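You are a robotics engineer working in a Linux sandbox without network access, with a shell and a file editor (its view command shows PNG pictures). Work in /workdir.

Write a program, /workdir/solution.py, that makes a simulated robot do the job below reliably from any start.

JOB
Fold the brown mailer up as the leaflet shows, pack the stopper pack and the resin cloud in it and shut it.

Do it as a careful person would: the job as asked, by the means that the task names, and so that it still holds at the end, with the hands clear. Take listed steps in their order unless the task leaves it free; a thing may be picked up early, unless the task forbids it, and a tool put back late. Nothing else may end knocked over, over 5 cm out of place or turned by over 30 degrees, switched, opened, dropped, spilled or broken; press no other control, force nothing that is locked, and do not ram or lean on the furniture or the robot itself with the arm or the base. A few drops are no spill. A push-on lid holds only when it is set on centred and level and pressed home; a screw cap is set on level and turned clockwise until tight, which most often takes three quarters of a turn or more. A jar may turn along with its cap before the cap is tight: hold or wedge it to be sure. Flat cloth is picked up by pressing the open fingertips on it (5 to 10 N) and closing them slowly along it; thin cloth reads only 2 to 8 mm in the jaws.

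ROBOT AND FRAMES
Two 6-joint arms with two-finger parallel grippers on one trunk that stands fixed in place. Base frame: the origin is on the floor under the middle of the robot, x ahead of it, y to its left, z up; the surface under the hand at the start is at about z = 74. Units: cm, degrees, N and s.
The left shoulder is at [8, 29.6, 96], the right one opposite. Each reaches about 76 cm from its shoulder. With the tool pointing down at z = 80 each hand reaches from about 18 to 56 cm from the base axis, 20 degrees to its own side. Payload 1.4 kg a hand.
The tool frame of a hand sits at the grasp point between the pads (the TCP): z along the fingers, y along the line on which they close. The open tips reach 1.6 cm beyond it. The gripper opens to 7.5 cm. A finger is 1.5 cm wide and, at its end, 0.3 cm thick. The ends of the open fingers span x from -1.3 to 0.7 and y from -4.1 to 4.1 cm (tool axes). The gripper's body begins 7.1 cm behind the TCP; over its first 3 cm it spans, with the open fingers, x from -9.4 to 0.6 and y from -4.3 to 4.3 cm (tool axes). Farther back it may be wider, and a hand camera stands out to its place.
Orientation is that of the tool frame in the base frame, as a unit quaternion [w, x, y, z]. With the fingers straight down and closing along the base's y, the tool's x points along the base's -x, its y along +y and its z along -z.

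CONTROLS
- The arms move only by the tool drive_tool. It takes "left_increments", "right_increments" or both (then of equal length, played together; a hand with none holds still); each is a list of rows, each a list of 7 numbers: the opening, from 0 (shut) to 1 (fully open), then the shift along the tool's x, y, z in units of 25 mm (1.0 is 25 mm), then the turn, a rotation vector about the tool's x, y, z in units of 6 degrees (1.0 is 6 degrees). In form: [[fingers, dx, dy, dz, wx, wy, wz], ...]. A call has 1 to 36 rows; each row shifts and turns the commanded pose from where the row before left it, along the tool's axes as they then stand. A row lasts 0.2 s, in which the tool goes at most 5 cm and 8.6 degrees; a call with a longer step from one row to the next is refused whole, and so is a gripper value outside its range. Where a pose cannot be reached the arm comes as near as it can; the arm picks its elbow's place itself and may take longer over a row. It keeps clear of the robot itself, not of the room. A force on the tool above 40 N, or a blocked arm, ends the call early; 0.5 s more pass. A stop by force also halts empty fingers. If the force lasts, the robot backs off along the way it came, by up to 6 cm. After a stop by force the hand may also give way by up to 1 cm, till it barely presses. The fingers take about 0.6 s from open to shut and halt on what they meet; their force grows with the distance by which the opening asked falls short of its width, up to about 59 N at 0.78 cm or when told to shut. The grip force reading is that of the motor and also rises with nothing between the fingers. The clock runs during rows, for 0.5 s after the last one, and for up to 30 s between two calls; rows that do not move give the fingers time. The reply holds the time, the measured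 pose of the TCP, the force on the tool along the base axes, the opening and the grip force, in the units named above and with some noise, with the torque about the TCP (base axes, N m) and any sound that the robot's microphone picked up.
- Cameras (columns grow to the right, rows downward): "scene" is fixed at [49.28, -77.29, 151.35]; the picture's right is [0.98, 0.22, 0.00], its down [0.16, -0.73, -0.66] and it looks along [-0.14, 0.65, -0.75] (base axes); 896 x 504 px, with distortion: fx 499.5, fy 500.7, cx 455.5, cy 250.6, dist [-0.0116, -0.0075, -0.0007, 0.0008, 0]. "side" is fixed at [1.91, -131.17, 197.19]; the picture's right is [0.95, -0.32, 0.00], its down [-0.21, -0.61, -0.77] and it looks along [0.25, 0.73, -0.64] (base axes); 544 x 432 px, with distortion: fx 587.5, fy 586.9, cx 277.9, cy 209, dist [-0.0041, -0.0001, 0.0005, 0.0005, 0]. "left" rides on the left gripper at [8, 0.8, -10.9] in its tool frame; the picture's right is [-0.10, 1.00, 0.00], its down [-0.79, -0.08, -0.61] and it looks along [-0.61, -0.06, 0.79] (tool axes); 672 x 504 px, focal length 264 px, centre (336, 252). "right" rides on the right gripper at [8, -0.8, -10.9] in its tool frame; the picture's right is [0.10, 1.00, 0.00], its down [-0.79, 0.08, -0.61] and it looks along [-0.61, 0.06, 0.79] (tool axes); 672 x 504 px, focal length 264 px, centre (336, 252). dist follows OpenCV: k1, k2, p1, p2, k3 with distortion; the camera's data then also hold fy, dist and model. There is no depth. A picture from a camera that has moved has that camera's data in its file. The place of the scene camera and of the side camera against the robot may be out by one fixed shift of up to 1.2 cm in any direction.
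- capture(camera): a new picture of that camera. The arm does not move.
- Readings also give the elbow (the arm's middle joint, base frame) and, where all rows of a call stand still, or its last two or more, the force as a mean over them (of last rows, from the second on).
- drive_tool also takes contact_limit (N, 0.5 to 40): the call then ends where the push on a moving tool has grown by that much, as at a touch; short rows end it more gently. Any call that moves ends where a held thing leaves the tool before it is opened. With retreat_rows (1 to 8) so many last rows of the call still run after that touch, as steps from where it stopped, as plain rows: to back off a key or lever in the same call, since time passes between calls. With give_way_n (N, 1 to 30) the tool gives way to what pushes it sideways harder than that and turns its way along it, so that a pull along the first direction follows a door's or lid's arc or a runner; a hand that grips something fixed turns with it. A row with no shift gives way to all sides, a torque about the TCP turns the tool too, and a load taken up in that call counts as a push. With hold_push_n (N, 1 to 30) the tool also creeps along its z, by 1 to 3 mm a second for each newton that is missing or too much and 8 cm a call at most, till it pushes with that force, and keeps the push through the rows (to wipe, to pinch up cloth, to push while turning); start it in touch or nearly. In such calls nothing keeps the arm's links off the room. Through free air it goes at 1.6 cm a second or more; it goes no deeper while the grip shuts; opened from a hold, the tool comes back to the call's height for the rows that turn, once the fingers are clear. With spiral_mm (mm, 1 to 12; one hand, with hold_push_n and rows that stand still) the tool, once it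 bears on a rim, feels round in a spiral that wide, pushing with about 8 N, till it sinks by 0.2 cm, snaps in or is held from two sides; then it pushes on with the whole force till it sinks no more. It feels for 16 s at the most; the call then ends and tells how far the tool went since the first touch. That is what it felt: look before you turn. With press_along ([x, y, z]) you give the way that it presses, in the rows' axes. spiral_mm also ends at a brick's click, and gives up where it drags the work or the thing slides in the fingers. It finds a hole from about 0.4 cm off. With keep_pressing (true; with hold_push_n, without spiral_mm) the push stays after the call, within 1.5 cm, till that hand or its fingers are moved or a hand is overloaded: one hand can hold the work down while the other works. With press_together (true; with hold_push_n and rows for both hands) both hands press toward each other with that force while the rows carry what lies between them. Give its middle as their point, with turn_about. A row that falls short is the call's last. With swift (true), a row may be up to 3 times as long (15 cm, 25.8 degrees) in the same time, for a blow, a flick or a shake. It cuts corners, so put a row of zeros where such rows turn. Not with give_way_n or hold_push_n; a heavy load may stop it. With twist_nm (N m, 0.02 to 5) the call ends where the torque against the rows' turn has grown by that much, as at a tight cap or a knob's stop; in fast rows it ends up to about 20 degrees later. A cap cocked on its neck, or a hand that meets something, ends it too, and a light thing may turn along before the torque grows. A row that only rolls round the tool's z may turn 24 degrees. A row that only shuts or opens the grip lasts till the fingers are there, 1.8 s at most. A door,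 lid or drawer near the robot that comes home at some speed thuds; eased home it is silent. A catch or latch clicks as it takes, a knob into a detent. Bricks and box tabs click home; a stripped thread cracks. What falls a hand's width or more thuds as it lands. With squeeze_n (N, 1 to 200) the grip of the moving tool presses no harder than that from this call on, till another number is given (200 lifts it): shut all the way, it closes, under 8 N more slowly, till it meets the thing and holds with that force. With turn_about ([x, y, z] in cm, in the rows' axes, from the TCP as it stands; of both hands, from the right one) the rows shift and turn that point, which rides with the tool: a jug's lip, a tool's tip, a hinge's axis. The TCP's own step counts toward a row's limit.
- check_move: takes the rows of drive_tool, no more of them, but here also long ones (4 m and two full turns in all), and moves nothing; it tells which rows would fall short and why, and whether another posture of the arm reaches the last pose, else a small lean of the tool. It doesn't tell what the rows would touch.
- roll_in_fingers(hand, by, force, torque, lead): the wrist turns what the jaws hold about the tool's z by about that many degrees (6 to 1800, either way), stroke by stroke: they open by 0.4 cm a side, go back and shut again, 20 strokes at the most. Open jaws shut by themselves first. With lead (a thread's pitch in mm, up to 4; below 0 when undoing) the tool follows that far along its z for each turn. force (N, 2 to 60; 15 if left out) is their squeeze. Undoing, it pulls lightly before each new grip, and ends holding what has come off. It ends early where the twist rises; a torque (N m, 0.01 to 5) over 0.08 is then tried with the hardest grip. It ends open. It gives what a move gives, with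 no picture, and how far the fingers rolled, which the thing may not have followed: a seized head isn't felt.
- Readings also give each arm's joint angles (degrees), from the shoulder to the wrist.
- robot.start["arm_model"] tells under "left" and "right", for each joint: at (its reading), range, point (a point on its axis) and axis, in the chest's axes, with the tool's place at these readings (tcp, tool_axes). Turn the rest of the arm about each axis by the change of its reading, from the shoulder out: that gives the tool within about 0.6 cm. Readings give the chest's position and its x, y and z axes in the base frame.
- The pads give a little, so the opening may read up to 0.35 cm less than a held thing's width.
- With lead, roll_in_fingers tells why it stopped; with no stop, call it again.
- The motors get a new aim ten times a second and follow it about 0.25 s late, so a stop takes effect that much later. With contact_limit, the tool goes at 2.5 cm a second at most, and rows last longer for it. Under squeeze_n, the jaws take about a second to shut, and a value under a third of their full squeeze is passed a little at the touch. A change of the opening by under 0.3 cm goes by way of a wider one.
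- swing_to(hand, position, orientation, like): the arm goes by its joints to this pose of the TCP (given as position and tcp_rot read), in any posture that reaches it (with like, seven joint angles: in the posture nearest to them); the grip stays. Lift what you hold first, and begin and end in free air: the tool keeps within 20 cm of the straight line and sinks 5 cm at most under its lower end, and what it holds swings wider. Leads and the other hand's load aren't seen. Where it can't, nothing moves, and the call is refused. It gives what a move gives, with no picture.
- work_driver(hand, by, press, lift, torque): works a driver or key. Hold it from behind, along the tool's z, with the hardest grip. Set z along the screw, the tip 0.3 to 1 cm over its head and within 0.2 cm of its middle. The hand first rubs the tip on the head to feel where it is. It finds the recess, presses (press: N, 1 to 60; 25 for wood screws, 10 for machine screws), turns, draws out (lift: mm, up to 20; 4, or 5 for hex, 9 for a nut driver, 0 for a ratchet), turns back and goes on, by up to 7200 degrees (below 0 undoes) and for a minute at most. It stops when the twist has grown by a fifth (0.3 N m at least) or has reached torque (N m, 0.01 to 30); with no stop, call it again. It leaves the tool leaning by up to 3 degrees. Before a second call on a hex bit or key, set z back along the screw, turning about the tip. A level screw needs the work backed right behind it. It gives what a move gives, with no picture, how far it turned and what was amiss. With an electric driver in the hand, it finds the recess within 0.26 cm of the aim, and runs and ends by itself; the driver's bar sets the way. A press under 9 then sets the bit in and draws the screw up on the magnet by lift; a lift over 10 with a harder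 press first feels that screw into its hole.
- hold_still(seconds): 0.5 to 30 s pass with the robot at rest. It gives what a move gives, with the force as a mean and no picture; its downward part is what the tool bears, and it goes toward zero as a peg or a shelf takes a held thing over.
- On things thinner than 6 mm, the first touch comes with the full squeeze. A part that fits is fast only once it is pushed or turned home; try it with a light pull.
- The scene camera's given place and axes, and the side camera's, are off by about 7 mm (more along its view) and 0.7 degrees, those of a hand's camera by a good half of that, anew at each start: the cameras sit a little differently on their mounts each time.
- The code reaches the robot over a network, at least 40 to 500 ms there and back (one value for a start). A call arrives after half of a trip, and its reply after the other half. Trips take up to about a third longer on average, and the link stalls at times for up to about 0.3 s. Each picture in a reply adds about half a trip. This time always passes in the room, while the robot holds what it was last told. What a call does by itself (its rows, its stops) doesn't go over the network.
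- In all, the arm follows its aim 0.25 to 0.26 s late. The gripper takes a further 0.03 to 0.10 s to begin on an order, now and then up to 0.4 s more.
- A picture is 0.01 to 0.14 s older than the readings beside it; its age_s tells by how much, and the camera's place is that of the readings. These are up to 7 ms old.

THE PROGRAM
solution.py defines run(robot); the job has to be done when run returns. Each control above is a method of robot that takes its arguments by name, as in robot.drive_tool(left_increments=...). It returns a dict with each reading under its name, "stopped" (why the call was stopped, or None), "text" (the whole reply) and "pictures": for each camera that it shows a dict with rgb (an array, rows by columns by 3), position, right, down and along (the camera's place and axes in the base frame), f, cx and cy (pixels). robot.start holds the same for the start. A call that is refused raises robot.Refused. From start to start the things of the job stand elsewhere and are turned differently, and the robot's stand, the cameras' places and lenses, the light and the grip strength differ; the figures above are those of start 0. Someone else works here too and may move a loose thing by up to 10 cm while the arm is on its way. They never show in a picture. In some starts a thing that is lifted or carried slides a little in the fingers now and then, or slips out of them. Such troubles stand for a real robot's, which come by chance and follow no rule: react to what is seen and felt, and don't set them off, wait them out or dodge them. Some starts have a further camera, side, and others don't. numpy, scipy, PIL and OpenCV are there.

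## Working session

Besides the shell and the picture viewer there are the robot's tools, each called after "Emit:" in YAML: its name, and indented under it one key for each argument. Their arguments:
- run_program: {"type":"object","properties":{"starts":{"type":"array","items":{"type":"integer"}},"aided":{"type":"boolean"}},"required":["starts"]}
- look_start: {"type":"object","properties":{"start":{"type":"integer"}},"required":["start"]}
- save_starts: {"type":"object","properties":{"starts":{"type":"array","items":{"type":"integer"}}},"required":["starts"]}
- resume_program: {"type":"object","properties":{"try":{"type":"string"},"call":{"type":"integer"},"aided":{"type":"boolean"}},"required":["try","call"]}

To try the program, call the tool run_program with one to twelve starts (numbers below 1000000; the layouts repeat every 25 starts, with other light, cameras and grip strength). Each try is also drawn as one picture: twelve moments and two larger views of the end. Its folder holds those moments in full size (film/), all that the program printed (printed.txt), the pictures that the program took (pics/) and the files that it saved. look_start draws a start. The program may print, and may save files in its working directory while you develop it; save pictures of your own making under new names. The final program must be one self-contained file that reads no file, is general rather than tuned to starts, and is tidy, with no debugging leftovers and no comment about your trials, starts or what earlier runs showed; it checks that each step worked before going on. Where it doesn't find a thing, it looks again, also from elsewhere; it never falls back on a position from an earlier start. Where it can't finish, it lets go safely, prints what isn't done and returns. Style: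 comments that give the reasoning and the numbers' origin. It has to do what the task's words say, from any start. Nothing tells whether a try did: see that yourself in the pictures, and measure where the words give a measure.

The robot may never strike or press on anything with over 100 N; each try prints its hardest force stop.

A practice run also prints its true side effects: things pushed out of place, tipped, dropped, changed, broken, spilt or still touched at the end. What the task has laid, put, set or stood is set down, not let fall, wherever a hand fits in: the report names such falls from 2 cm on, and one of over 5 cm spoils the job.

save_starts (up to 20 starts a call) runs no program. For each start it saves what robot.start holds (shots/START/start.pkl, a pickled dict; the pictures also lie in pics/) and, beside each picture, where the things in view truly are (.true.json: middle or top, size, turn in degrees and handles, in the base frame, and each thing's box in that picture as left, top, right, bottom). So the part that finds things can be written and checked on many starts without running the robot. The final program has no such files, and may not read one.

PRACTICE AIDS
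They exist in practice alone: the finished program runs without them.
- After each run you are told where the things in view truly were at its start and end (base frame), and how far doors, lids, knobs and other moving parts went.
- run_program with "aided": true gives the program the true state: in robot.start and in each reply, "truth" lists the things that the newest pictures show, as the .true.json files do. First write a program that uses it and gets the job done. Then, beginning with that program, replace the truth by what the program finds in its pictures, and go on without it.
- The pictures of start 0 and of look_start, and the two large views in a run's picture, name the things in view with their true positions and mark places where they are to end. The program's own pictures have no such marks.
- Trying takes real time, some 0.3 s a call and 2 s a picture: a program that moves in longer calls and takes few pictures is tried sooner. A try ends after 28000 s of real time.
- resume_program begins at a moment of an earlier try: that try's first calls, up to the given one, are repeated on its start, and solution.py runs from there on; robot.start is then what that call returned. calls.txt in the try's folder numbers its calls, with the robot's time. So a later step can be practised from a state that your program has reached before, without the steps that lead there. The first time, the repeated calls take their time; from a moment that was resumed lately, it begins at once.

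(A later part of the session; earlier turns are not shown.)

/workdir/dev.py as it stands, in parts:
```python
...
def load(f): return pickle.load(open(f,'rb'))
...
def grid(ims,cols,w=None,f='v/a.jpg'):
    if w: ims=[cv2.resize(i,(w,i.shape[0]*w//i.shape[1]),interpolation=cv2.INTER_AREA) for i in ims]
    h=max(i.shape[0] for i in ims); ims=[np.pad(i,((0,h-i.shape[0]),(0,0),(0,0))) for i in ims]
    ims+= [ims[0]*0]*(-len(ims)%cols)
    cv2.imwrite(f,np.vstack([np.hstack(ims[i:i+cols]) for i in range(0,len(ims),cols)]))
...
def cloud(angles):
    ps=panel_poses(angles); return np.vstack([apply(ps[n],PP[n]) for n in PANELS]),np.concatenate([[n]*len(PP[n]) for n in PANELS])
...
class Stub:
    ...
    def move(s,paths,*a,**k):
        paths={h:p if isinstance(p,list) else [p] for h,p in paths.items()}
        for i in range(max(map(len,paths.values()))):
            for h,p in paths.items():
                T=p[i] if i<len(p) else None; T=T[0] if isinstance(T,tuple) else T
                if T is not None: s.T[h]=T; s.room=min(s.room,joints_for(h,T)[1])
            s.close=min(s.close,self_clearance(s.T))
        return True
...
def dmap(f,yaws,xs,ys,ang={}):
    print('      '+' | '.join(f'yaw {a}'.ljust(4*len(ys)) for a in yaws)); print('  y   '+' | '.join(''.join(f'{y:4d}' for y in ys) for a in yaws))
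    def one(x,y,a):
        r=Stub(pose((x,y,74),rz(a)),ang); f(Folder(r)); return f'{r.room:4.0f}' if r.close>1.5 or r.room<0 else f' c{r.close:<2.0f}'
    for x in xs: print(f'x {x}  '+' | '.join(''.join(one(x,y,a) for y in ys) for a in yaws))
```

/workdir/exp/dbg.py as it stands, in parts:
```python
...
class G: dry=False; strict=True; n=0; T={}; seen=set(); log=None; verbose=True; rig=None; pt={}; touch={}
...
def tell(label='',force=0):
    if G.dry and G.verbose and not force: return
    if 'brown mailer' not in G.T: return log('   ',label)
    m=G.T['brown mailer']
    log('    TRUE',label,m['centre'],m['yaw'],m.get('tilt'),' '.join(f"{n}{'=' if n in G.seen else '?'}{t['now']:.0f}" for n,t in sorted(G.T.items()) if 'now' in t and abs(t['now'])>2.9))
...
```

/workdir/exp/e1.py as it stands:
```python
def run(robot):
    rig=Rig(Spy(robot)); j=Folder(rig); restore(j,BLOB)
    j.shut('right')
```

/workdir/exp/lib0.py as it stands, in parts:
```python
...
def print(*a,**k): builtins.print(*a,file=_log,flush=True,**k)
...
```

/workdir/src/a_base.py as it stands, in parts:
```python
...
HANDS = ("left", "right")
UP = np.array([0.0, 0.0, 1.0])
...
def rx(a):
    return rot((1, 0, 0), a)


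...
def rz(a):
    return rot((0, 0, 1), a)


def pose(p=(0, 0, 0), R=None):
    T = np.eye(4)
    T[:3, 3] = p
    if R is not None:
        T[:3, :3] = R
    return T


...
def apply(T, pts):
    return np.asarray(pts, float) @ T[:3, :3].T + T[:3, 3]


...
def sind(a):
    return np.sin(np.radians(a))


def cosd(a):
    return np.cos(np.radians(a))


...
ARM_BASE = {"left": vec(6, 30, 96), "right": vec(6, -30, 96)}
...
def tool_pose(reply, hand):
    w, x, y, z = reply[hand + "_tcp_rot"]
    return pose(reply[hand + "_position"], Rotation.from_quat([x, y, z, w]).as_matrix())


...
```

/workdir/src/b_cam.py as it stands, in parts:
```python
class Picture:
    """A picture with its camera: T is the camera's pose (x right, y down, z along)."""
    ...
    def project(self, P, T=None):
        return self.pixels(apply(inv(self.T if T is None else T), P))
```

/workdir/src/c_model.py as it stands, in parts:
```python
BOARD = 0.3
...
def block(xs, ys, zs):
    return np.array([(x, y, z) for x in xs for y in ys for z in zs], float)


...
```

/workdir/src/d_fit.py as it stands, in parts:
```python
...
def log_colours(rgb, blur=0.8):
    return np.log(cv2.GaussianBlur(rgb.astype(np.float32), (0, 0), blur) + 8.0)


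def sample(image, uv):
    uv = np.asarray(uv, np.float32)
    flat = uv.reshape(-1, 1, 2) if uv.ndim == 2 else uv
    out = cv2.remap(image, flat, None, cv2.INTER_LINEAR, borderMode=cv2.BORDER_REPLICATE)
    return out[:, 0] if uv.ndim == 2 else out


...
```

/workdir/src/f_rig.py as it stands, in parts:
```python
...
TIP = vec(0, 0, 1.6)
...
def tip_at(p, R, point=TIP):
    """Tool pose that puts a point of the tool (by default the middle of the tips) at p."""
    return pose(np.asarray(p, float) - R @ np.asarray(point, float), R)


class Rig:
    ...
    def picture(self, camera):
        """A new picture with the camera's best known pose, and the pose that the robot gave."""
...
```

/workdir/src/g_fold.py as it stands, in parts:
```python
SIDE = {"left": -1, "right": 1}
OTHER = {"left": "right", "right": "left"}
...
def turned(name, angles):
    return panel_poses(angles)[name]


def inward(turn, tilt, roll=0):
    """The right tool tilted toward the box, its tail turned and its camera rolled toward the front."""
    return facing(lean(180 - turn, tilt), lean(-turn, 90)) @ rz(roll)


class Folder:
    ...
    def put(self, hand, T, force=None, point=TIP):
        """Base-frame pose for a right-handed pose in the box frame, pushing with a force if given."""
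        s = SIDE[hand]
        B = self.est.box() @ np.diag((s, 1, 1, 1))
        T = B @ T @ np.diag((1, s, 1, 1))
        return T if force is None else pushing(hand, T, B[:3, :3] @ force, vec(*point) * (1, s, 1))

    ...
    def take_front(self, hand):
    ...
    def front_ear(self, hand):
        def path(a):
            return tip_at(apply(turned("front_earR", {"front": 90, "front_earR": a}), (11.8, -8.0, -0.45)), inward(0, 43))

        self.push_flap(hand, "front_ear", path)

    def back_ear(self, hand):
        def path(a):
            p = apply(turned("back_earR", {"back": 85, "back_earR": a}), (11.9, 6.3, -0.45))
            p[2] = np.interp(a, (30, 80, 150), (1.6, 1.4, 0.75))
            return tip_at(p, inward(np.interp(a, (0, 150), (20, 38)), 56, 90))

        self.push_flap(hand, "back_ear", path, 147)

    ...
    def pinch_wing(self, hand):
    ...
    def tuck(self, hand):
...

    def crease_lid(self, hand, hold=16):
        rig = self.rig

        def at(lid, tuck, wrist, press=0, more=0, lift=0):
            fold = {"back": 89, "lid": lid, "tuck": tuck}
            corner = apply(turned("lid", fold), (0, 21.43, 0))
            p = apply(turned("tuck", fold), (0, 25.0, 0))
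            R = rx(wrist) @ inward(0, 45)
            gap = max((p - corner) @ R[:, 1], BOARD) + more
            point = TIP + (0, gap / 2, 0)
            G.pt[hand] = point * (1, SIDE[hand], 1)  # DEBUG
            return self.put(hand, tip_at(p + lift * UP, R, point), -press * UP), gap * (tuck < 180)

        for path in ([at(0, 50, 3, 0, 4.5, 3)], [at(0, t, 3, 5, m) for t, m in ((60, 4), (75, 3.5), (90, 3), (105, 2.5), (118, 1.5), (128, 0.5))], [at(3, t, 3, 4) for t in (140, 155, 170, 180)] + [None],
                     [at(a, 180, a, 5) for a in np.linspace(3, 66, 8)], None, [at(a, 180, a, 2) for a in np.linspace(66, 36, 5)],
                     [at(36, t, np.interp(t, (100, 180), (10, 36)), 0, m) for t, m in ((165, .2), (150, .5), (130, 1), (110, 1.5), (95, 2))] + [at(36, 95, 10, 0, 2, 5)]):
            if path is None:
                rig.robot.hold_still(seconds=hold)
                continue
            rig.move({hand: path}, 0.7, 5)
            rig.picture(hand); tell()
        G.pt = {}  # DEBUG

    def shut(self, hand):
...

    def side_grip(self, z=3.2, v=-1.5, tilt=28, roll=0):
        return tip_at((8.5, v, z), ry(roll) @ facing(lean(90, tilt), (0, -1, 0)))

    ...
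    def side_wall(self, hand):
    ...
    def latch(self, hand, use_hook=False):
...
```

View /workdir/v/a.jpg

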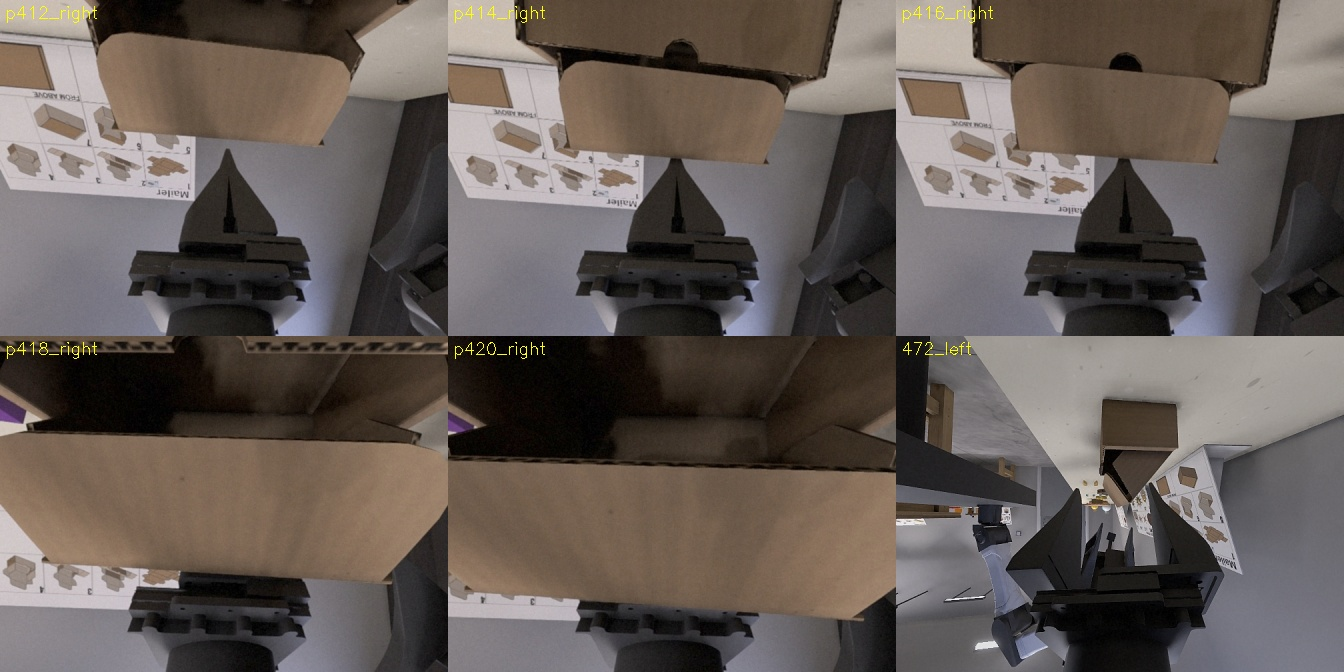

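```bash
cd /workdir && python3 - <<'EOF'
s=open('src/g_fold.py').read()
a=s.index('    def crease_lid'); b=s.index('    def side_grip')
new='''    def shut(self, hand, hold=10):
        rig = self.rig

        def pinch(lid, tuck, wrist, press=0, more=0, lift=0):
            fold = {"back": 89, "lid": lid, "tuck": tuck}
            corner = apply(turned("lid", fold), (0, 21.43, 0))
            p = apply(turned("tuck", fold), (0, 25.0, 0))
            R = rx(wrist) @ inward(0, 45)
            gap = max((p - corner) @ R[:, 1], BOARD) + more
            point = TIP + (0, gap / 2, 0)
            G.pt[hand] = point * (1, SIDE[hand], 1)  # DEBUG
            return self.put(hand, tip_at(p + lift * UP, R, point), -press * UP), gap * (tuck < 180)

        def fork(lid, wrist, gap, press=3, lift=0):
            p = apply(turned("lid", {"back": 89, "lid": lid}), (0, 18.2, 0))
            point = TIP + (0, -gap / 2, 0)
            G.pt[hand] = point * (1, SIDE[hand], 1)  # DEBUG
            return self.put(hand, tip_at(p + lift * UP, rx(wrist) @ inward(0, 45), point), -press * UP, point), gap

        for path in ([pinch(0, 50, 3, 0, 4.5, 3)], [pinch(0, t, 3, 5, m) for t, m in ((60, 4), (75, 3.5), (90, 3), (105, 2.5), (118, 1.5), (128, 0.5))], [pinch(3, t, 3, 4) for t in (140, 155, 170, 180)] + [None],
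                     [pinch(a, 180, min(a, 66), 5) for a in np.linspace(3, 70, 8)], None, [fork(70, 60, 1), fork(70, 50, 2.4)], [fork(71, 38, 4), fork(72, 25, 5)], [fork(80, 15, 5)], [fork(88, 10, 5)],
                     [fork(92, 10, 5, 6)], [fork(92, 10, 5, 14)], [fork(90, 10, 5, 0, 1)], [fork(90, 10, 6, 0, 5)], [fork(90, 10, 7, 0, 10)]):
            if path is None:
                rig.robot.hold_still(seconds=hold)
                continue
            rig.move({hand: path}, 0.7, 5)
            rig.picture(OTHER[hand]); tell()
        rig.picture("scene"); tell()
        G.pt = {}  # DEBUG

'''
open('src/g_fold.py','w').write(s[:a]+new+s[b:])
EOF
./mk exp/e1.py runs/054_start15/ck_t.pkl && ./dry
```

```text
dry ok 24 s 409 calls
```

Emit:
resume_program:
  try: "054_start15"
  call: 395
  aided: true

```text
start 15: the program ran to its end; ended at 647 s after 28 calls; force stops 0; side effects: none; picture: runs/056_start15/film.png
truly, at the start (base frame, cm): brown mailer middle [39.1, 11.0, 74.2], turned -71.0 degrees; stopper pack middle [43.8, -23.3, 75.0], turned 85.0 degrees; brown mailer inside top [39.4, 11.1, 74.3], turned -71.0 degrees; resin cloud middle [51.0, 46.2, 74.9], turned 49.0 degrees; brown mailer right front ear middle [34.9, -1.8, 74.2], turned to -0.0 degrees (shut 90.0, open 0.0); brown mailer right wall top middle [44.1, -3.6, 74.2], turned to -0.0 degrees (shut 90.0, open 0.0); brown mailer right inner wall middle [45.2, -6.9, 74.2], turned to -0.0 degrees (shut 90.0, open 0.0); brown mailer right outer wall middle [43.0, -0.4, 74.2], turned to 0.0 degrees (shut 90.0, open 0.0); brown mailer left front ear middle [27.8, 18.5, 74.2], turned to -0.0 degrees (shut 90.0, open 0.0); brown mailer front wall middle [31.2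, 8.3, 74.2], turned to -0.0 degrees (shut 90.0, open 0.0); brown mailer left outer wall middle [35.1, 22.3, 74.2], turned to 0.0 degrees (shut 90.0, open 0.0); brown mailer left wall top middle [34.0, 25.6, 74.2], turned to -0.0 degrees (shut 90.0, open 0.0); brown mailer left inner wall middle [32.9, 28.8, 74.2], turned to -0.0 degrees (shut 90.0, open 0.0); brown mailer right back ear middle [50.3, 3.5, 74.2], turned to -0.0 degrees (shut 90.0, open 0.0); brown mailer left back ear middle [43.3, 23.8, 74.2], turned to -0.0 degrees (shut 90.0, open 0.0); brown mailer back wall middle [46.9, 13.7, 74.2], turned to -0.0 degrees (shut 90.0, open 0.0)
truly, at the end (base frame, cm): brown mailer middle [44.3, 2.2, 74.1], turned -89.0 degrees; stopper pack middle [44.0, -21.2, 75.0], turned 84.0 degrees; brown mailer inside top [44.7, 2.2, 74.3], turned -89.0 degrees; resin cloud middle [51.0, 46.2, 74.9], turned 49.0 degrees; brown mailer tuck flap middle [39.8, 2.1, 81.9], turned to 106.1 degrees (shut 90.0, open 0.0); brown mailer lid middle [44.8, 2.2, 82.6], turned to 63.6 degrees (shut 90.0, open 0.0); brown mailer left wall top middle [44.1, 10.7, 80.5], turned to 78.2 degrees (shut 90.0, open 0.0); brown mailer left lid wing middle [43.7, 9.8, 80.5], turned to 91.1 degrees (shut 90.0, open 0.0); brown mailer right lid wing middle [43.9, -5.4, 80.5], turned to 92.3 degrees (shut 90.0, open 0.0); brown mailer right wall top middle [44.4, -6.3, 80.5], turned to 83.0 degrees (shut 90.0, open 0.0); brown mailer front wall middle [39.1, 2.1, 77.3], turned to 89.5 degrees (shut 90.0, open 0.0); brown mailer left front ear middle [41.2, 10.6, 77.2], turned to 89.5 degrees (shut 90.0, open 0.0); brown mailer left outer wall middle [44.1, 11.0, 77.3], turned to 89.7 degrees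 (shut 90.0, open 0.0); brown mailer left inner wall middle [44.1, 10.3, 77.5], turned to 101.0 degrees (shut 90.0, open 0.0); brown mailer right inner wall middle [44.4, -6.0, 77.5], turned to 96.3 degrees (shut 90.0, open 0.0); brown mailer right outer wall middle [44.4, -6.7, 77.3], turned to 89.6 degrees (shut 90.0, open 0.0)
truly, parts that move: brown mailer right front ear turns from 90 (shut) to 0 (open) degrees: -0 at the start, -0 to 89.4 on the way, 89.4 at the end; brown mailer right wall top turns from 90 (shut) to 0 (open) degrees: -0 at the start, -0 to 83 on the way, 83 at the end; brown mailer right inner wall turns from 90 (shut) to 0 (open) degrees: -0 at the start, -0 to 96.4 on the way, 96.3 at the end; brown mailer right outer wall turns from 90 (shut) to 0 (open) degrees: 0 at the start, 0 to 89.6 on the way, 89.6 at the end; brown mailer left front ear turns from 90 (shut) to 0 (open) degrees: -0 at the start, -0 to 89.5 on the way, 89.5 at the end; brown mailer front wall turns from 90 (shut) to 0 (open) degrees: -0 at the start, -0 to 91 on the way, 89.5 at the end; brown mailer left outer wall turns from 90 (shut) to 0 (open) degrees: 0 at the start, 0 to 89.7 on the way, 89.7 at the end; brown mailer left wall top turns from 90 (shut) to 0 (open) degrees: -0 at the start, -0 to 78.2 on the way, 78.2 at the end
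```

```bash
cd /workdir && ./lg
```

```text
396 r [0.11 9.55 22.39] e [0.11 -0.34 0.14] F [5 -9 -2] g 7.08
  [43.9, 1.9, 74.1] -89.0 0 back=86 backEL=89 backER=89 front=91 frontEL?90 frontER?90 innerL=101 innerR?96 outerL=90 outerR?90 topL=78 topR=83 tuck=54 wingL=91 wingR=92
398 r [0.35 7.42 13.9 ] e [-0.28 -0.24 0.26] F [-2 6 3] g 3.72 | [44.0, 1.9, 74.2] -89.0 0 lid=3 tuck=131
400 r [0.23 8.2 13.17] e [-0.27 -0.2 0.96] F [0 4 12] g 0.61 | [43.8, 1.9, 74.5] -89.0 4 back=89 lid=9 tuck=172
402 r [0.02 0.41 12. ] e [-0.29 0.07 1.65] F [-1 1 6] g 0.59 | [45.0, 2.4, 74.2] -89.0 0 back=91 lid=67
405 r [0.1 0.48 11.14] e [-0.17 0.33 1.28] F [-1 0 0] g 2.75 | [44.6, 2.3, 74.1] -89.0 0 tuck=144
407 r [0.1 0.3 9.46] e [-0.28 0.86 0.99] F [-1 0 2] g 5.04 | [44.3, 2.2, 74.1] -89.0 0 tuck=106
409 r [0.03 0.13 8.52] e [-0.37 0.84 1.02] F [2 -3 2] g 5.04 | [44.3, 2.2, 74.1] -89.0 0 lid=75 tuck=103
411 r [0.05 -0.12 7.41] e [-0.35 0.68 0.89] F [2 -1 4] g 5.04 | [44.3, 2.2, 74.1] -89.0 0 lid=85
413 r [0.25 -0.51 6.44] e [-0.57 0.62 1. ] F [1 0 6] g 5.04 | [44.3, 2.2, 74.1] -89.0 0 lid=93
415 r [-0.09 -0.14 6.22] e [-2.01 1.83 2.39] F [3 -3 13] g 5.04 | [44.3, 2.2, 74.1] -89.0 0
417 r [-0.06 -0.28 8.01] e [-0.06 0.22 0.12] F [-1 -1 -2] g 5.04 | [44.3, 2.2, 74.1] -89.0 0 lid=80
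419 r [0.11 -1.13 11.73] e [0.11 -0.13 -0.07] F [-1 1 -2] g 6.05 | [44.3, 2.2, 74.1] -89.0 0 lid=64 tuck=106
421 r [0.03 -1.57 16.73] e [0.03 -0.08 0.01] F [0 1 -3] g 7.03 | [44.3, 2.2, 74.1] -89.0 0 | [44.3, 2.2, 74.1] -89.0 0
```

```bash
cd /workdir && python3 - <<'EOF'
s=open('src/g_fold.py').read()
a=s.index('    def shut'); b=s.index('    def side_grip')
new='''    def shut(self, hand, T=120):
        rig = self.rig

        def pinch(lid, tuck, wrist, press=0, more=0, lift=0):
            fold = {"back": 89, "lid": lid, "tuck": tuck}
            hinge, corner = apply(turned("lid", fold), [(0, 11.45, 0), (0, 21.43, 0)])
            p = apply(turned("tuck", fold), (0, 25.0, 0))
            R, up = rx(wrist) @ inward(0, 45), rx(wrist) @ UP
            q = corner + (hinge - corner) * np.clip((p - corner) @ up / ((hinge - corner) @ up), 0, 1)
            gap = max((p - q) @ R[:, 1], BOARD) + more
            point = TIP + (0, gap / 2, 0)
            G.pt[hand] = point * (1, SIDE[hand], 1)  # DEBUG
            return self.put(hand, tip_at(p + lift * UP, R, point), -press * UP), gap

        def fork(lid, wrist, gap, press=3, lift=0):
            p = apply(turned("lid", {"back": 89, "lid": lid}), (0, 18.0, 0))
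            point = TIP + (0, -gap / 2, 0)
            G.pt[hand] = point * (1, SIDE[hand], 1)  # DEBUG
            return self.put(hand, tip_at(p + lift * UP, rx(wrist) @ inward(0, 45), point), -press * UP, point), gap

        for path in ([pinch(0, 50, 3, 0, 4.5, 3)], [pinch(0, t, 3, 3, m) for t, m in ((60, 4), (75, 3), (90, 1.5))], [pinch(a, t, 3, 4) for a, t in ((10, 100), (20, 108), (30, 114))],
                     [pinch(40, T, 12, 4), pinch(50, T, 22, 4)], [pinch(60, T, 30, 4)], [pinch(70, T, 30, 4)], [fork(75, 22, 5)], [fork(88, 10, 5)],
                     [fork(92, 10, 5, 7)], None, [fork(90, 10, 5, 0, 1)], [fork(90, 10, 6, 0, 5)], None, [fork(90, 10, 7, 0, 10)]):
            if path is None:
                rig.robot.hold_still(seconds=30)
                continue
            rig.move({hand: path}, 0.7, 5)
            rig.picture(OTHER[hand]); tell()
        rig.picture("scene"); tell()
        G.pt = {}  # DEBUG

'''
open('src/g_fold.py','w').write(s[:a]+new+s[b:])
EOF
./mk exp/e1.py runs/054_start15/ck_t.pkl && ./dry
```

```text
dry ok 20 s 409 calls
```

Emit:
resume_program:
  try: "054_start15"
  call: 395
  aided: true

```text
start 15: the program ran to its end; ended at 695 s after 28 calls; force stops 0; side effects: none; picture: runs/057_start15/film.png
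truly, at the start (base frame, cm): brown mailer middle [39.1, 11.0, 74.2], turned -71.0 degrees; stopper pack middle [43.8, -23.3, 75.0], turned 85.0 degrees; brown mailer inside top [39.4, 11.1, 74.3], turned -71.0 degrees; resin cloud middle [51.0, 46.2, 74.9], turned 49.0 degrees; brown mailer right front ear middle [34.9, -1.8, 74.2], turned to -0.0 degrees (shut 90.0, open 0.0); brown mailer right wall top middle [44.1, -3.6, 74.2], turned to -0.0 degrees (shut 90.0, open 0.0); brown mailer right inner wall middle [45.2, -6.9, 74.2], turned to -0.0 degrees (shut 90.0, open 0.0); brown mailer right outer wall middle [43.0, -0.4, 74.2], turned to 0.0 degrees (shut 90.0, open 0.0); brown mailer left front ear middle [27.8, 18.5, 74.2], turned to -0.0 degrees (shut 90.0, open 0.0); brown mailer front wall middle [31.2, 8.3, 74.2], turned to -0.0 degrees (shut 90.0, open 0.0); brown mailer left outer wall middle [35.1, 22.3, 74.2], turned to 0.0 degrees (shut 90.0, open 0.0); brown mailer left wall top middle [34.0, 25.6, 74.2], turned to -0.0 degrees (shut 90.0, open 0.0); brown mailer left inner wall middle [32.9, 28.8, 74.2], turned to -0.0 degrees (shut 90.0, open 0.0); brown mailer right back ear middle [50.3, 3.5, 74.2], turned to -0.0 degrees (shut 90.0, open 0.0); brown mailer left back ear middle [43.3, 23.8, 74.2], turned to -0.0 degrees (shut 90.0, open 0.0); brown mailer back wall middle [46.9, 13.7, 74.2], turned to -0.0 degrees (shut 90.0, open 0.0)
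truly, at the end (base frame, cm): brown mailer middle [43.8, 1.9, 74.1], turned -89.0 degrees; stopper pack middle [44.0, -21.2, 75.0], turned 84.0 degrees; brown mailer inside top [44.1, 1.9, 74.3], turned -89.0 degrees; resin cloud middle [51.0, 46.2, 74.9], turned 49.0 degrees; brown mailer lid middle [43.8, 1.9, 80.2], turned to 91.4 degrees (shut 90.0, open 0.0); brown mailer left wall top middle [43.5, 10.4, 80.5], turned to 78.4 degrees (shut 90.0, open 0.0); brown mailer right wall top middle [44.0, -6.6, 80.5], turned to 83.1 degrees (shut 90.0, open 0.0); brown mailer front wall middle [38.6, 1.8, 77.3], turned to 89.1 degrees (shut 90.0, open 0.0); brown mailer tuck flap middle [38.9, 1.8, 77.2], turned to 88.2 degrees (shut 90.0, open 0.0); brown mailer left outer wall middle [43.5, 10.8, 77.3], turned to 89.7 degrees (shut 90.0, open 0.0); brown mailer left inner wall middle [43.5, 10.0, 77.5], turned to 100.8 degrees (shut 90.0, open 0.0); brown mailer right lid wing middle [44.1, -5.7, 77.9], turned to 92.3 degrees (shut 90.0, open 0.0); brown mailer right inner wall middle [44.0, -6.2, 77.5], turned to 96.2 degrees (shut 90.0, open 0.0); brown mailer right outer wall middle [44.0, -6.9, 77.3], turned to 89.6 degrees (shut 90.0, open 0.0); brown mailer back wall middle [48.8, 2.0, 77.3], turned to 91.2 degrees (shut 90.0, open 0.0); leaflet middle [71.2, -22.0, 88.7], turned -86.0 degrees
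truly, parts that move: brown mailer right front ear turns from 90 (shut) to 0 (open) degrees: -0 at the start, -0 to 89.5 on the way, 89.5 at the end; brown mailer right wall top turns from 90 (shut) to 0 (open) degrees: -0 at the start, -0 to 83.1 on the way, 83.1 at the end; brown mailer right inner wall turns from 90 (shut) to 0 (open) degrees: -0 at the start, -0 to 96.3 on the way, 96.2 at the end; brown mailer right outer wall turns from 90 (shut) to 0 (open) degrees: 0 at the start, 0 to 89.6 on the way, 89.6 at the end; brown mailer left front ear turns from 90 (shut) to 0 (open) degrees: -0 at the start, -0 to 89.5 on the way, 89.5 at the end; brown mailer front wall turns from 90 (shut) to 0 (open) degrees: -0 at the start, -0 to 91 on the way, 89.1 at the end; brown mailer left outer wall turns from 90 (shut) to 0 (open) degrees: 0 at the start, 0 to 89.7 on the way, 89.7 at the end; brown mailer left wall top turns from 90 (shut) to 0 (open) degrees: -0 at the start, -0 to 78.4 on the way, 78.4 at the end
```

```bash
cd /workdir && ./lg
```

```text
396 r [0.11 9.56 22.39] e [0.11 -0.32 0.13] F [2 -4 -1] g 7.08
  [43.9, 1.9, 74.1] -89.0 0 back=86 backEL=89 backER?89 front=91 frontEL=90 frontER?90 innerL=101 innerR?96 outerL=90 outerR?90 topL=78 topR=83 tuck=54 wingL=91 wingR=92
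398 r [0.19 7.99 16.71] e [-0.17 0.12 0.37] F [-2 7 3] g 5.17 | [43.9, 1.9, 74.1] -89.0 0 back=88 lid=8 tuck=91
400 r [-0.17 4.06 12.99] e [-0.68 0.65 1.06] F [0 5 6] g 3.84 | [43.9, 1.9, 74.1] -89.0 0 back=91 lid=19 tuck=124
402 r [-0.39 3.39 12.81] e [-0.88 1.92 2.2 ] F [3 -4 3] g 4.07
402 >> stopped in row 5 (right hand): the held thing left the tool; the commanded pose is now the measured one
403 r [-0.26 2.14 11.86] e [-0.76 0.67 1.24] F [-1 1 5] g 3.74 | [43.8, 2.3, 74.1] -89.0 0 lid=40 tuck=130
405 r [-0.21 1.13 11.03] e [-0.68 0.41 1.3 ] F [0 1 5] g 3.8 | [43.8, 2.3, 74.1] -89.0 0 lid=52 tuck=128
407 r [-0.05 1.03 9.19] e [-0.52 0.25 0.87] F [-2 1 3] g 4.2 | [44.5, 2.1, 74.1] -88.0 0 lid=71 tuck=117
409 r [0.11 0.24 8.73] e [-0.27 0.69 0.67] F [-3 3 1] g 5.04 | [43.8, 1.9, 74.1] -89.0 0 tuck=105
411 r [0.09 -0.04 7.14] e [-0.32 0.56 0.64] F [0 -1 4] g 4.98 | [43.8, 1.9, 74.1] -89.0 0 front=89 lid=87 tuck=93
413 r [0.05 -0.19 6.52] e [-0.91 0.85 1.28] F [0 -1 9] g 4.98 | [43.8, 1.9, 74.1] -89.0 0 lid=92 tuck=88
416 r [0.23 -0.73 7.33] e [0.23 -0.42 -0.56] F [-4 6 -3] g 4.98 | [43.8, 1.9, 74.1] -89.0 0
418 r [0.22 -1.12 11.24] e [0.22 -0.33 -0.56] F [0 0 -3] g 5.96 | [43.8, 1.9, 74.1] -89.0 0
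421 r [0.24 -1.4 16.26] e [0.24 -0.12 -0.46] F [0 0 -4] g 6.97 | [43.8, 1.9, 74.1] -89.0 0 | [43.8, 1.9, 74.1] -89.0 0
```

```bash
cd /workdir
cp -r src src_v1; ./mont v/a.jpg 3 620 shots/{3,19,20,24,13,9,0,11,16}/pics/*scene.png
```

```text
(no output)
```

View /workdir/v/a.jpg

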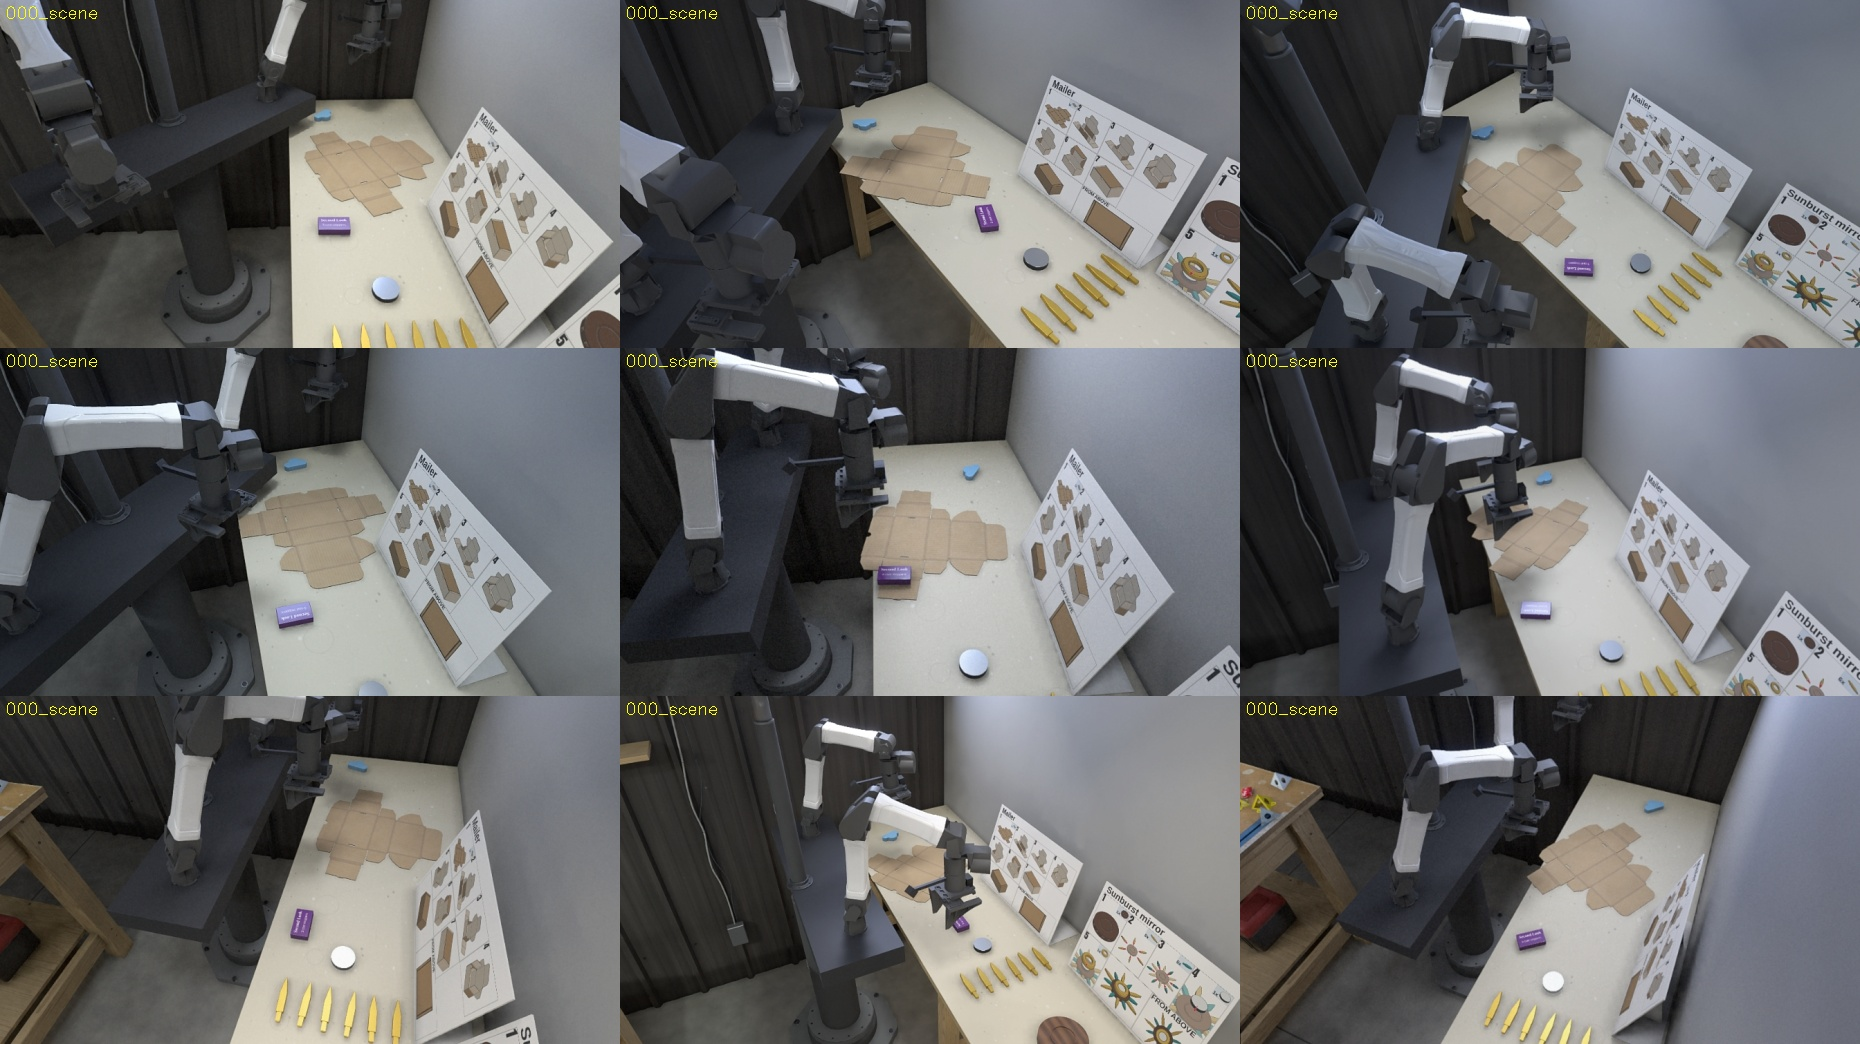

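```bash
cd /workdir && cat > t.py <<'EOF'
from dev import *
ims=[]
for s in range(25):
    st=load(f'shots/{s}/start.pkl'); p=Picture(st['pictures']['scene'])
    X,Y=np.meshgrid(np.arange(90,0,-.4),np.arange(75,-60,-.4),indexing='ij')
    uv=p.project(np.dstack([X,Y,X*0+74])); im=sample(p.rgb,uv)[:,:,::-1].copy()
    im[(uv<0).any(2)|(uv>(p.w,p.h)).any(2)]=0
    def px(x,y): return int((75-y)/.4),int((90-x)/.4)
    cv2.rectangle(im,px(38,12),px(48,-6),(0,0,255)); 
    for h in HANDS: cv2.circle(im,px(*ARM_BASE[h][:2]),3,(0,255,0),-1)
    cv2.putText(im,f"{s} {p.T[:3,3].round().astype(int)}",(3,12),0,.4,(0,255,255)); ims.append(im)
    print(s,*[np.round(st[h+'_position']).astype(int) for h in HANDS],end=' | ')
grid(ims,5)
EOF
python3 t.py; python3 -c "
import json;d=json.load(open('/workdir/shots/0/pics/000_scene.true.json'))
print([(t['name'],t.get('centre'),t.get('size'),t.get('yaw')) for t in d['things'] if 'brown' not in t['name']])"
```

```text
0 [32 24 99] [27 -3 95] | 1 [31 24 96] [27 -3 98] | 2 [32 11 96] [ 30 -14 102] | 3 [19 63 95] [ 32 -35  95] | 4 [31 13 95] [ 26 -10 101] | 5 [ 30  16 100] [ 35 -49  96] | 6 [34 20 95] [ 32 -10  95] | 7 [31 12 95] [32 -8 95] | 8 [ 30  15 100] [26 -8 98] | 9 [35 18 96] [ 32 -10  96] | 10 [31 12 95] [ 26 -46  95] | 11 [31 13 99] [ 27 -46  95] | 12 [34 21 99] [ 29 -42  96] | 13 [32 10 95] [ 33 -21  95] | 14 [24 48 95] [ 35 -50  95] | 15 [ 28  18 100] [32 -8 96] | 16 [ 21  51 101] [27 -3 97] | 17 [35 19 96] [ 30 -14  96] | 18 [27  5 99] [ 30 -15  99] | 19 [27 36 96] [ 31 -35  96] | 20 [35 41 95] [ 31 -35  95] | 21 [ 32  24 102] [32 -8 96] | 22 [36 17 96] [ 32 -10  96] | 23 [26  8 99] [ 30 -16 102] | 24 [18 64 95] [27  3 96] | [('stopper pack', [35.6, -30.9, 75.0], [8.0, 4.5, 2.0], 92.0), ('resin cloud', [40.2, 46.5, 74.9], [8.2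, 4.8, 1.8], -17.0)]
```

View /workdir/v/a.jpg

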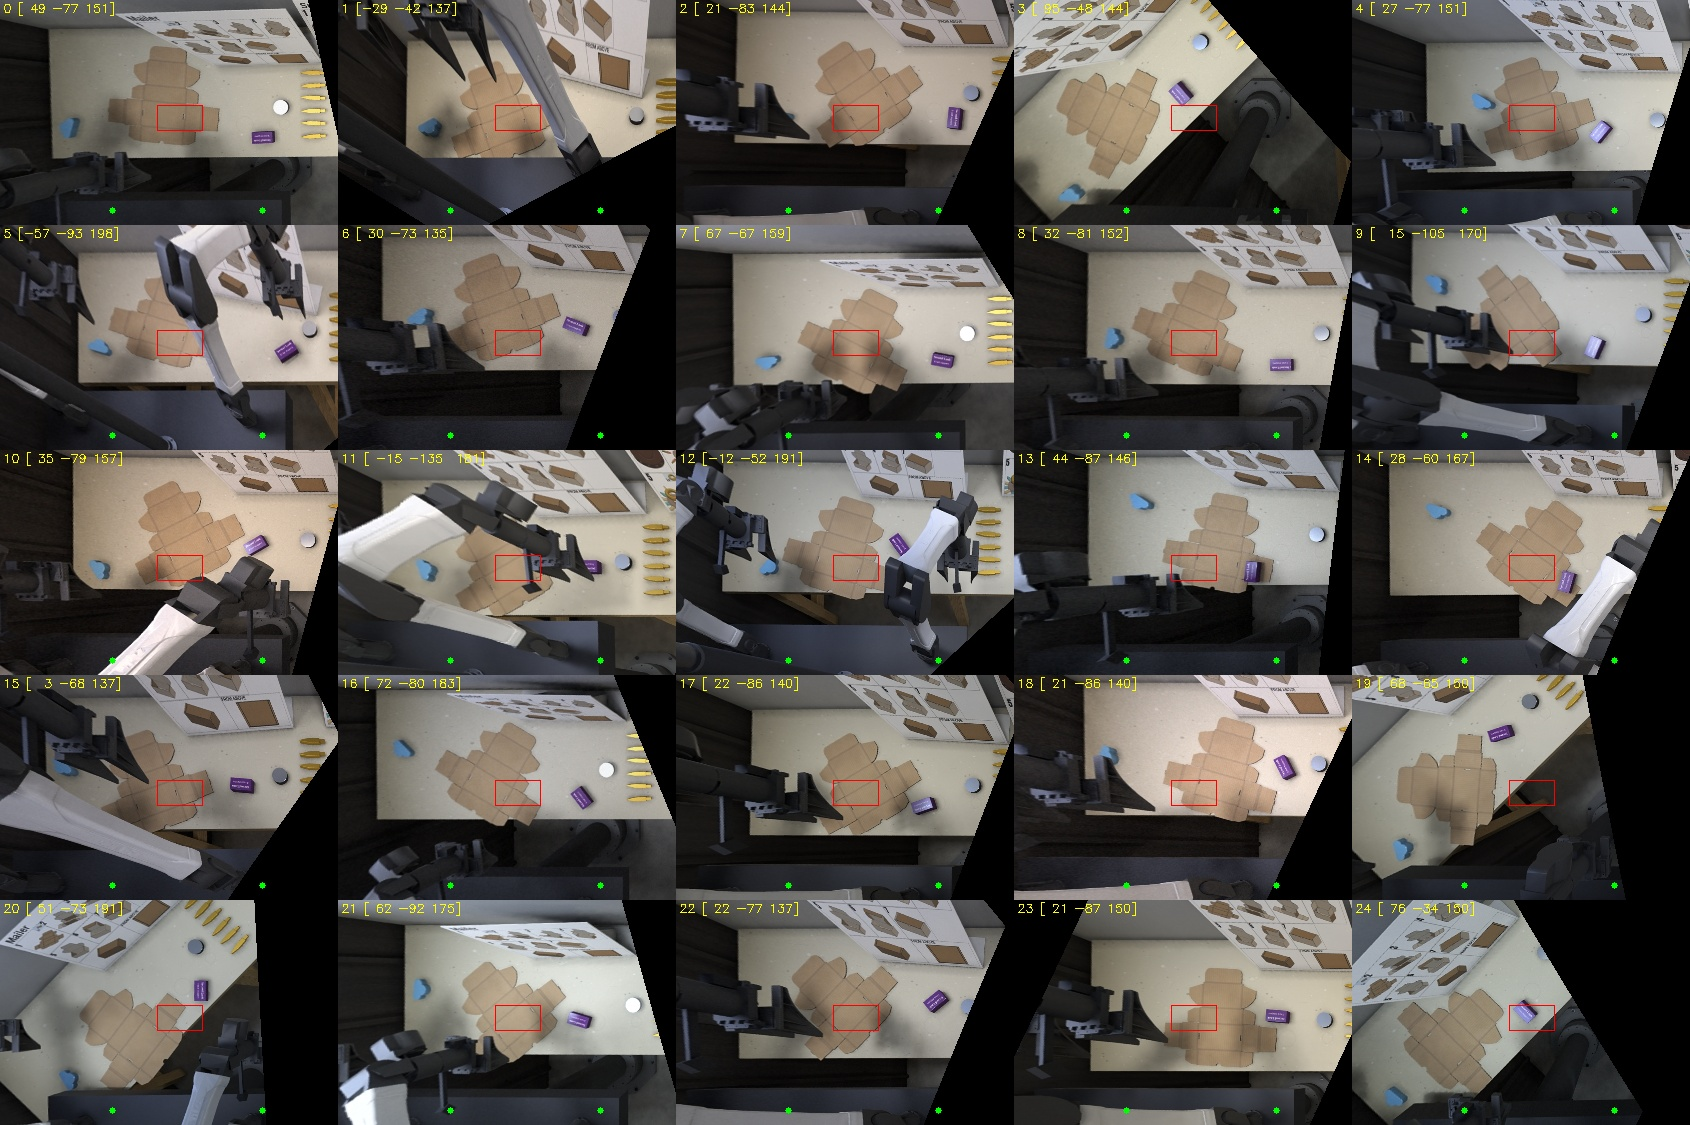

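```bash
cd /workdir && cat > t.py <<'EOF'
from dev import *
yaws=(-105,-90,-75,-60); xs=(40,44,48,52); ys=(0,6,12,18,24)
A={'front':86,'back':86}
def side(h):
    def f(j): j.take_front(OTHER[h]); j.back_ear(h); j.front_ear(h); j.side_wall(h); j.latch(h)
    return f
def wing(h):
    def f(j): j.take_front(OTHER[h]); j.wing(h); j.pinch_wing(h)
    return f
def shut(h):
    def f(j): j.tuck(h); j.shut(h)
    return f
for n,g in (('side',side),('wing',wing),('shut',shut)):
    for h in HANDS:
        print(n,h); dmap(g(h),yaws,xs,ys,A)
EOF
time python3 t.py | grep -v '^  y' | awk '!/yaw/||!s++'
```

```text
side left
      yaw -105             | yaw -90              | yaw -75              | yaw -60             
x 40    17   4  -8 -18 -26 |   31  26   9  -5 -16 |  c-0 c-0 c-0 c-0  -2 |  -33  -8  -0 c-3 c-3
x 44    15   4  -7 -21 -39 |   36  26  11  -2 -12 |   18  21  28  18   4 |   -4 c-2 c-2 c-2 -12
x 48    -9 -17 -28 -43 -60 |   36  26  13   1 -15 |   28  30  35  16  -6 |  c1  c1    7 -10 -30
x 52   -33 -40 -51 -65 -81 |   26  18   4 -14 -34 |   31  29  14  -3 -24 |   -2  -5 -16 -31 -50
side right
x 40   c-0 c-0 c-0  -3 -14 |   31  29  31  19  -1 |   17  31  29  29   5 |  -16 -15 -18 -25 -36
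x 44    18  16 c1   -2 -22 |   36  39  35  18 -12 |   15  19  18   9  -8 |  -40 -39 -42 -48 -59
x 48    28  22 c1   -4 -34 |   36  40  31   4 -25 |   -9  -5  -6 -13 -27 |  -64 -63 -66 -72 -82
x 52    31  21   9 -19 -47 |   26  28  14 -12 -39 |  -33 -29 -31 -36 -49 |  -89 -88 -90 -96-105
wing left
x 40   -10 -24 -38 -43 -46 |   28  12  -1 -15 -34 |   26  20  16   1 -10 |   17  14  11   9   4
x 44   -23 -31 -37 -42 -53 |   24   8  -8 -29 -40 |   30  28  20   6  -9 |   14  22  19  10 -12
x 48   -39 -44 -51 -61 -74 |   15  -3 -26 -33 -38 |   30  28  23   5 -15 |   12  21   7 -10 -30
x 52   -63 -67 -74 -84 -96 |   -4 -15 -26 -41 -57 |   30  28  14  -3 -26 |    8  -1 -14 -31 -50
wing right
x 40    26  27  13  -1 -13 |   28  29  31  21   5 |  -10   3  12   6 -12 |  -40 -43 -48 -56 -66
x 44    30  25  13   0 -12 |   24  29  31  22  -1 |  -23 -13 -12 -16 -32 |  -64 -67 -72 -79 -89
x 48    30  24  12   1 -23 |   15  26  17   3 -15 |  -39 -36 -36 -40 -53 |  -88 -90 -95-102-111
x 52    30  22  12  -7 -36 |   -4   2  -5 -18 -35 |  -63 -60 -60 -64 -74 | -112-114-119-125-134
shut left
x 40     7   3   2  -3 -22 |    7  -0  -6  -8  -2 |   12   3  -6 -13 -16 |   21  12 c1   -8 -17
x 44   -12 -10 -12 -17 -30 |   10   6   2   1  -2 |   15   8   1  -4  -5 |   23  14   6  -1  -7
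x 48   -32 -24 -20 -22 -28 |  -10  -2  -0  -7 -18 |   11  13   7   4   3 |   26  18  11   5   1
x 52   -53 -45 -41 -40 -43 |  -30 -23 -20 -20 -24 |   -9  -1   3   2  -6 |   10  19  16  11   8
shut right
x 40    12  21  17  -3 -27 |    7  15  -1 -21 -43 |    7  -5 -21 -41 -63 |  -14 -27 -44 -63 -85
x 44    15  17   1 -19 -41 |   10  -2 -18 -37 -59 |  -12 -24 -40 -58 -79 |  -33 -46 -62 -81-102
x 48    11  -1 -17 -36 -57 |  -10 -21 -36 -54 -75 |  -32 -44 -58 -76 -96 |  -54 -66 -81 -99-119
x 52    -9 -20 -35 -53 -74 |  -30 -41 -55 -72 -92 |  -53 -64 -78 -94-113 |  -75 -86-101-118-137
real	0m41.680s
user	0m40.900s
sys	0m0.152s
```

```bash
cd /workdir && cat > t.py <<'EOF'
from dev import *
import matplotlib; matplotlib.use('Agg'); import matplotlib.pyplot as plt
fig,ax=plt.subplots(1,3,figsize=(16,5.5))
for s in range(30):
    st=load(f'shots/{s}/start.pkl'); T={}
    for f in glob.glob(f'shots/{s}/pics/*.true.json'): T.update({t['name']:t for t in json.load(open(f))['things']})
    B=pose((*T['brown mailer']['centre'][:2],74),rz(T['brown mailer']['yaw']))
    if s<25: print(s,*[(n[:4],*np.round(T[n]['centre'][:2]).astype(int).tolist(),int(T[n]['yaw'])) for n in ('stopper pack','resin cloud','leaflet') if n in T])
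    p=Picture(st['pictures']['scene']); L=log_colours(p.rgb); F=np.dstack([L[...,0]-L[...,1],L[...,1]-L[...,2],L[...,1]])
    def at(P): return sample(F,p.project(np.array(P,float)))
    br=at(apply(B,cloud({})[0][::40]))
    ring=at([np.array(T[n]['centre'])+(7*cosd(a),7*sind(a),-1) for n in ('stopper pack','resin cloud') if n in T for a in range(0,360,20)]); ring=ring[ring[:,2]>4.4]; tb=np.median(ring,0)
    D={'brown':br,'y':ring}
    for n,c in (('stopper pack','m'),('resin cloud','c')):
        if n in T: D[c]=at(np.array(T[n]['centre'])+block((-1,0,1),(-1,0,1),(.5,)))
    if 'leaflet' in T: D['k']=at(np.array(T['leaflet']['centre'])+block((0,),(-6,-3,0,3,6),(-3,0,3)))
    for c,v in D.items():
        v=v[(v[:,2]>4.2)|(c=='m')]; ax[0].plot(v[:,0],v[:,1],'.',c=c,ms=2); v=v-tb; ax[1].plot(v[:,0],v[:,1],'.',c=c,ms=2); ax[2].plot(v[:,2],v[:,1],'.',c=c,ms=2)
for a in ax: a.grid()
plt.tight_layout(); plt.savefig('v/a.png',dpi=80)
EOF
python3 t.py | tr -d "',"
```

```text
Traceback (most recent call last):
  File "/workdir/t.py", line 2, in <module>
    import matplotlib; matplotlib.use('Agg'); import matplotlib.pyplot as plt
    ^^^^^^^^^^^^^^^^^
ModuleNotFoundError: No module named 'matplotlib'
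```

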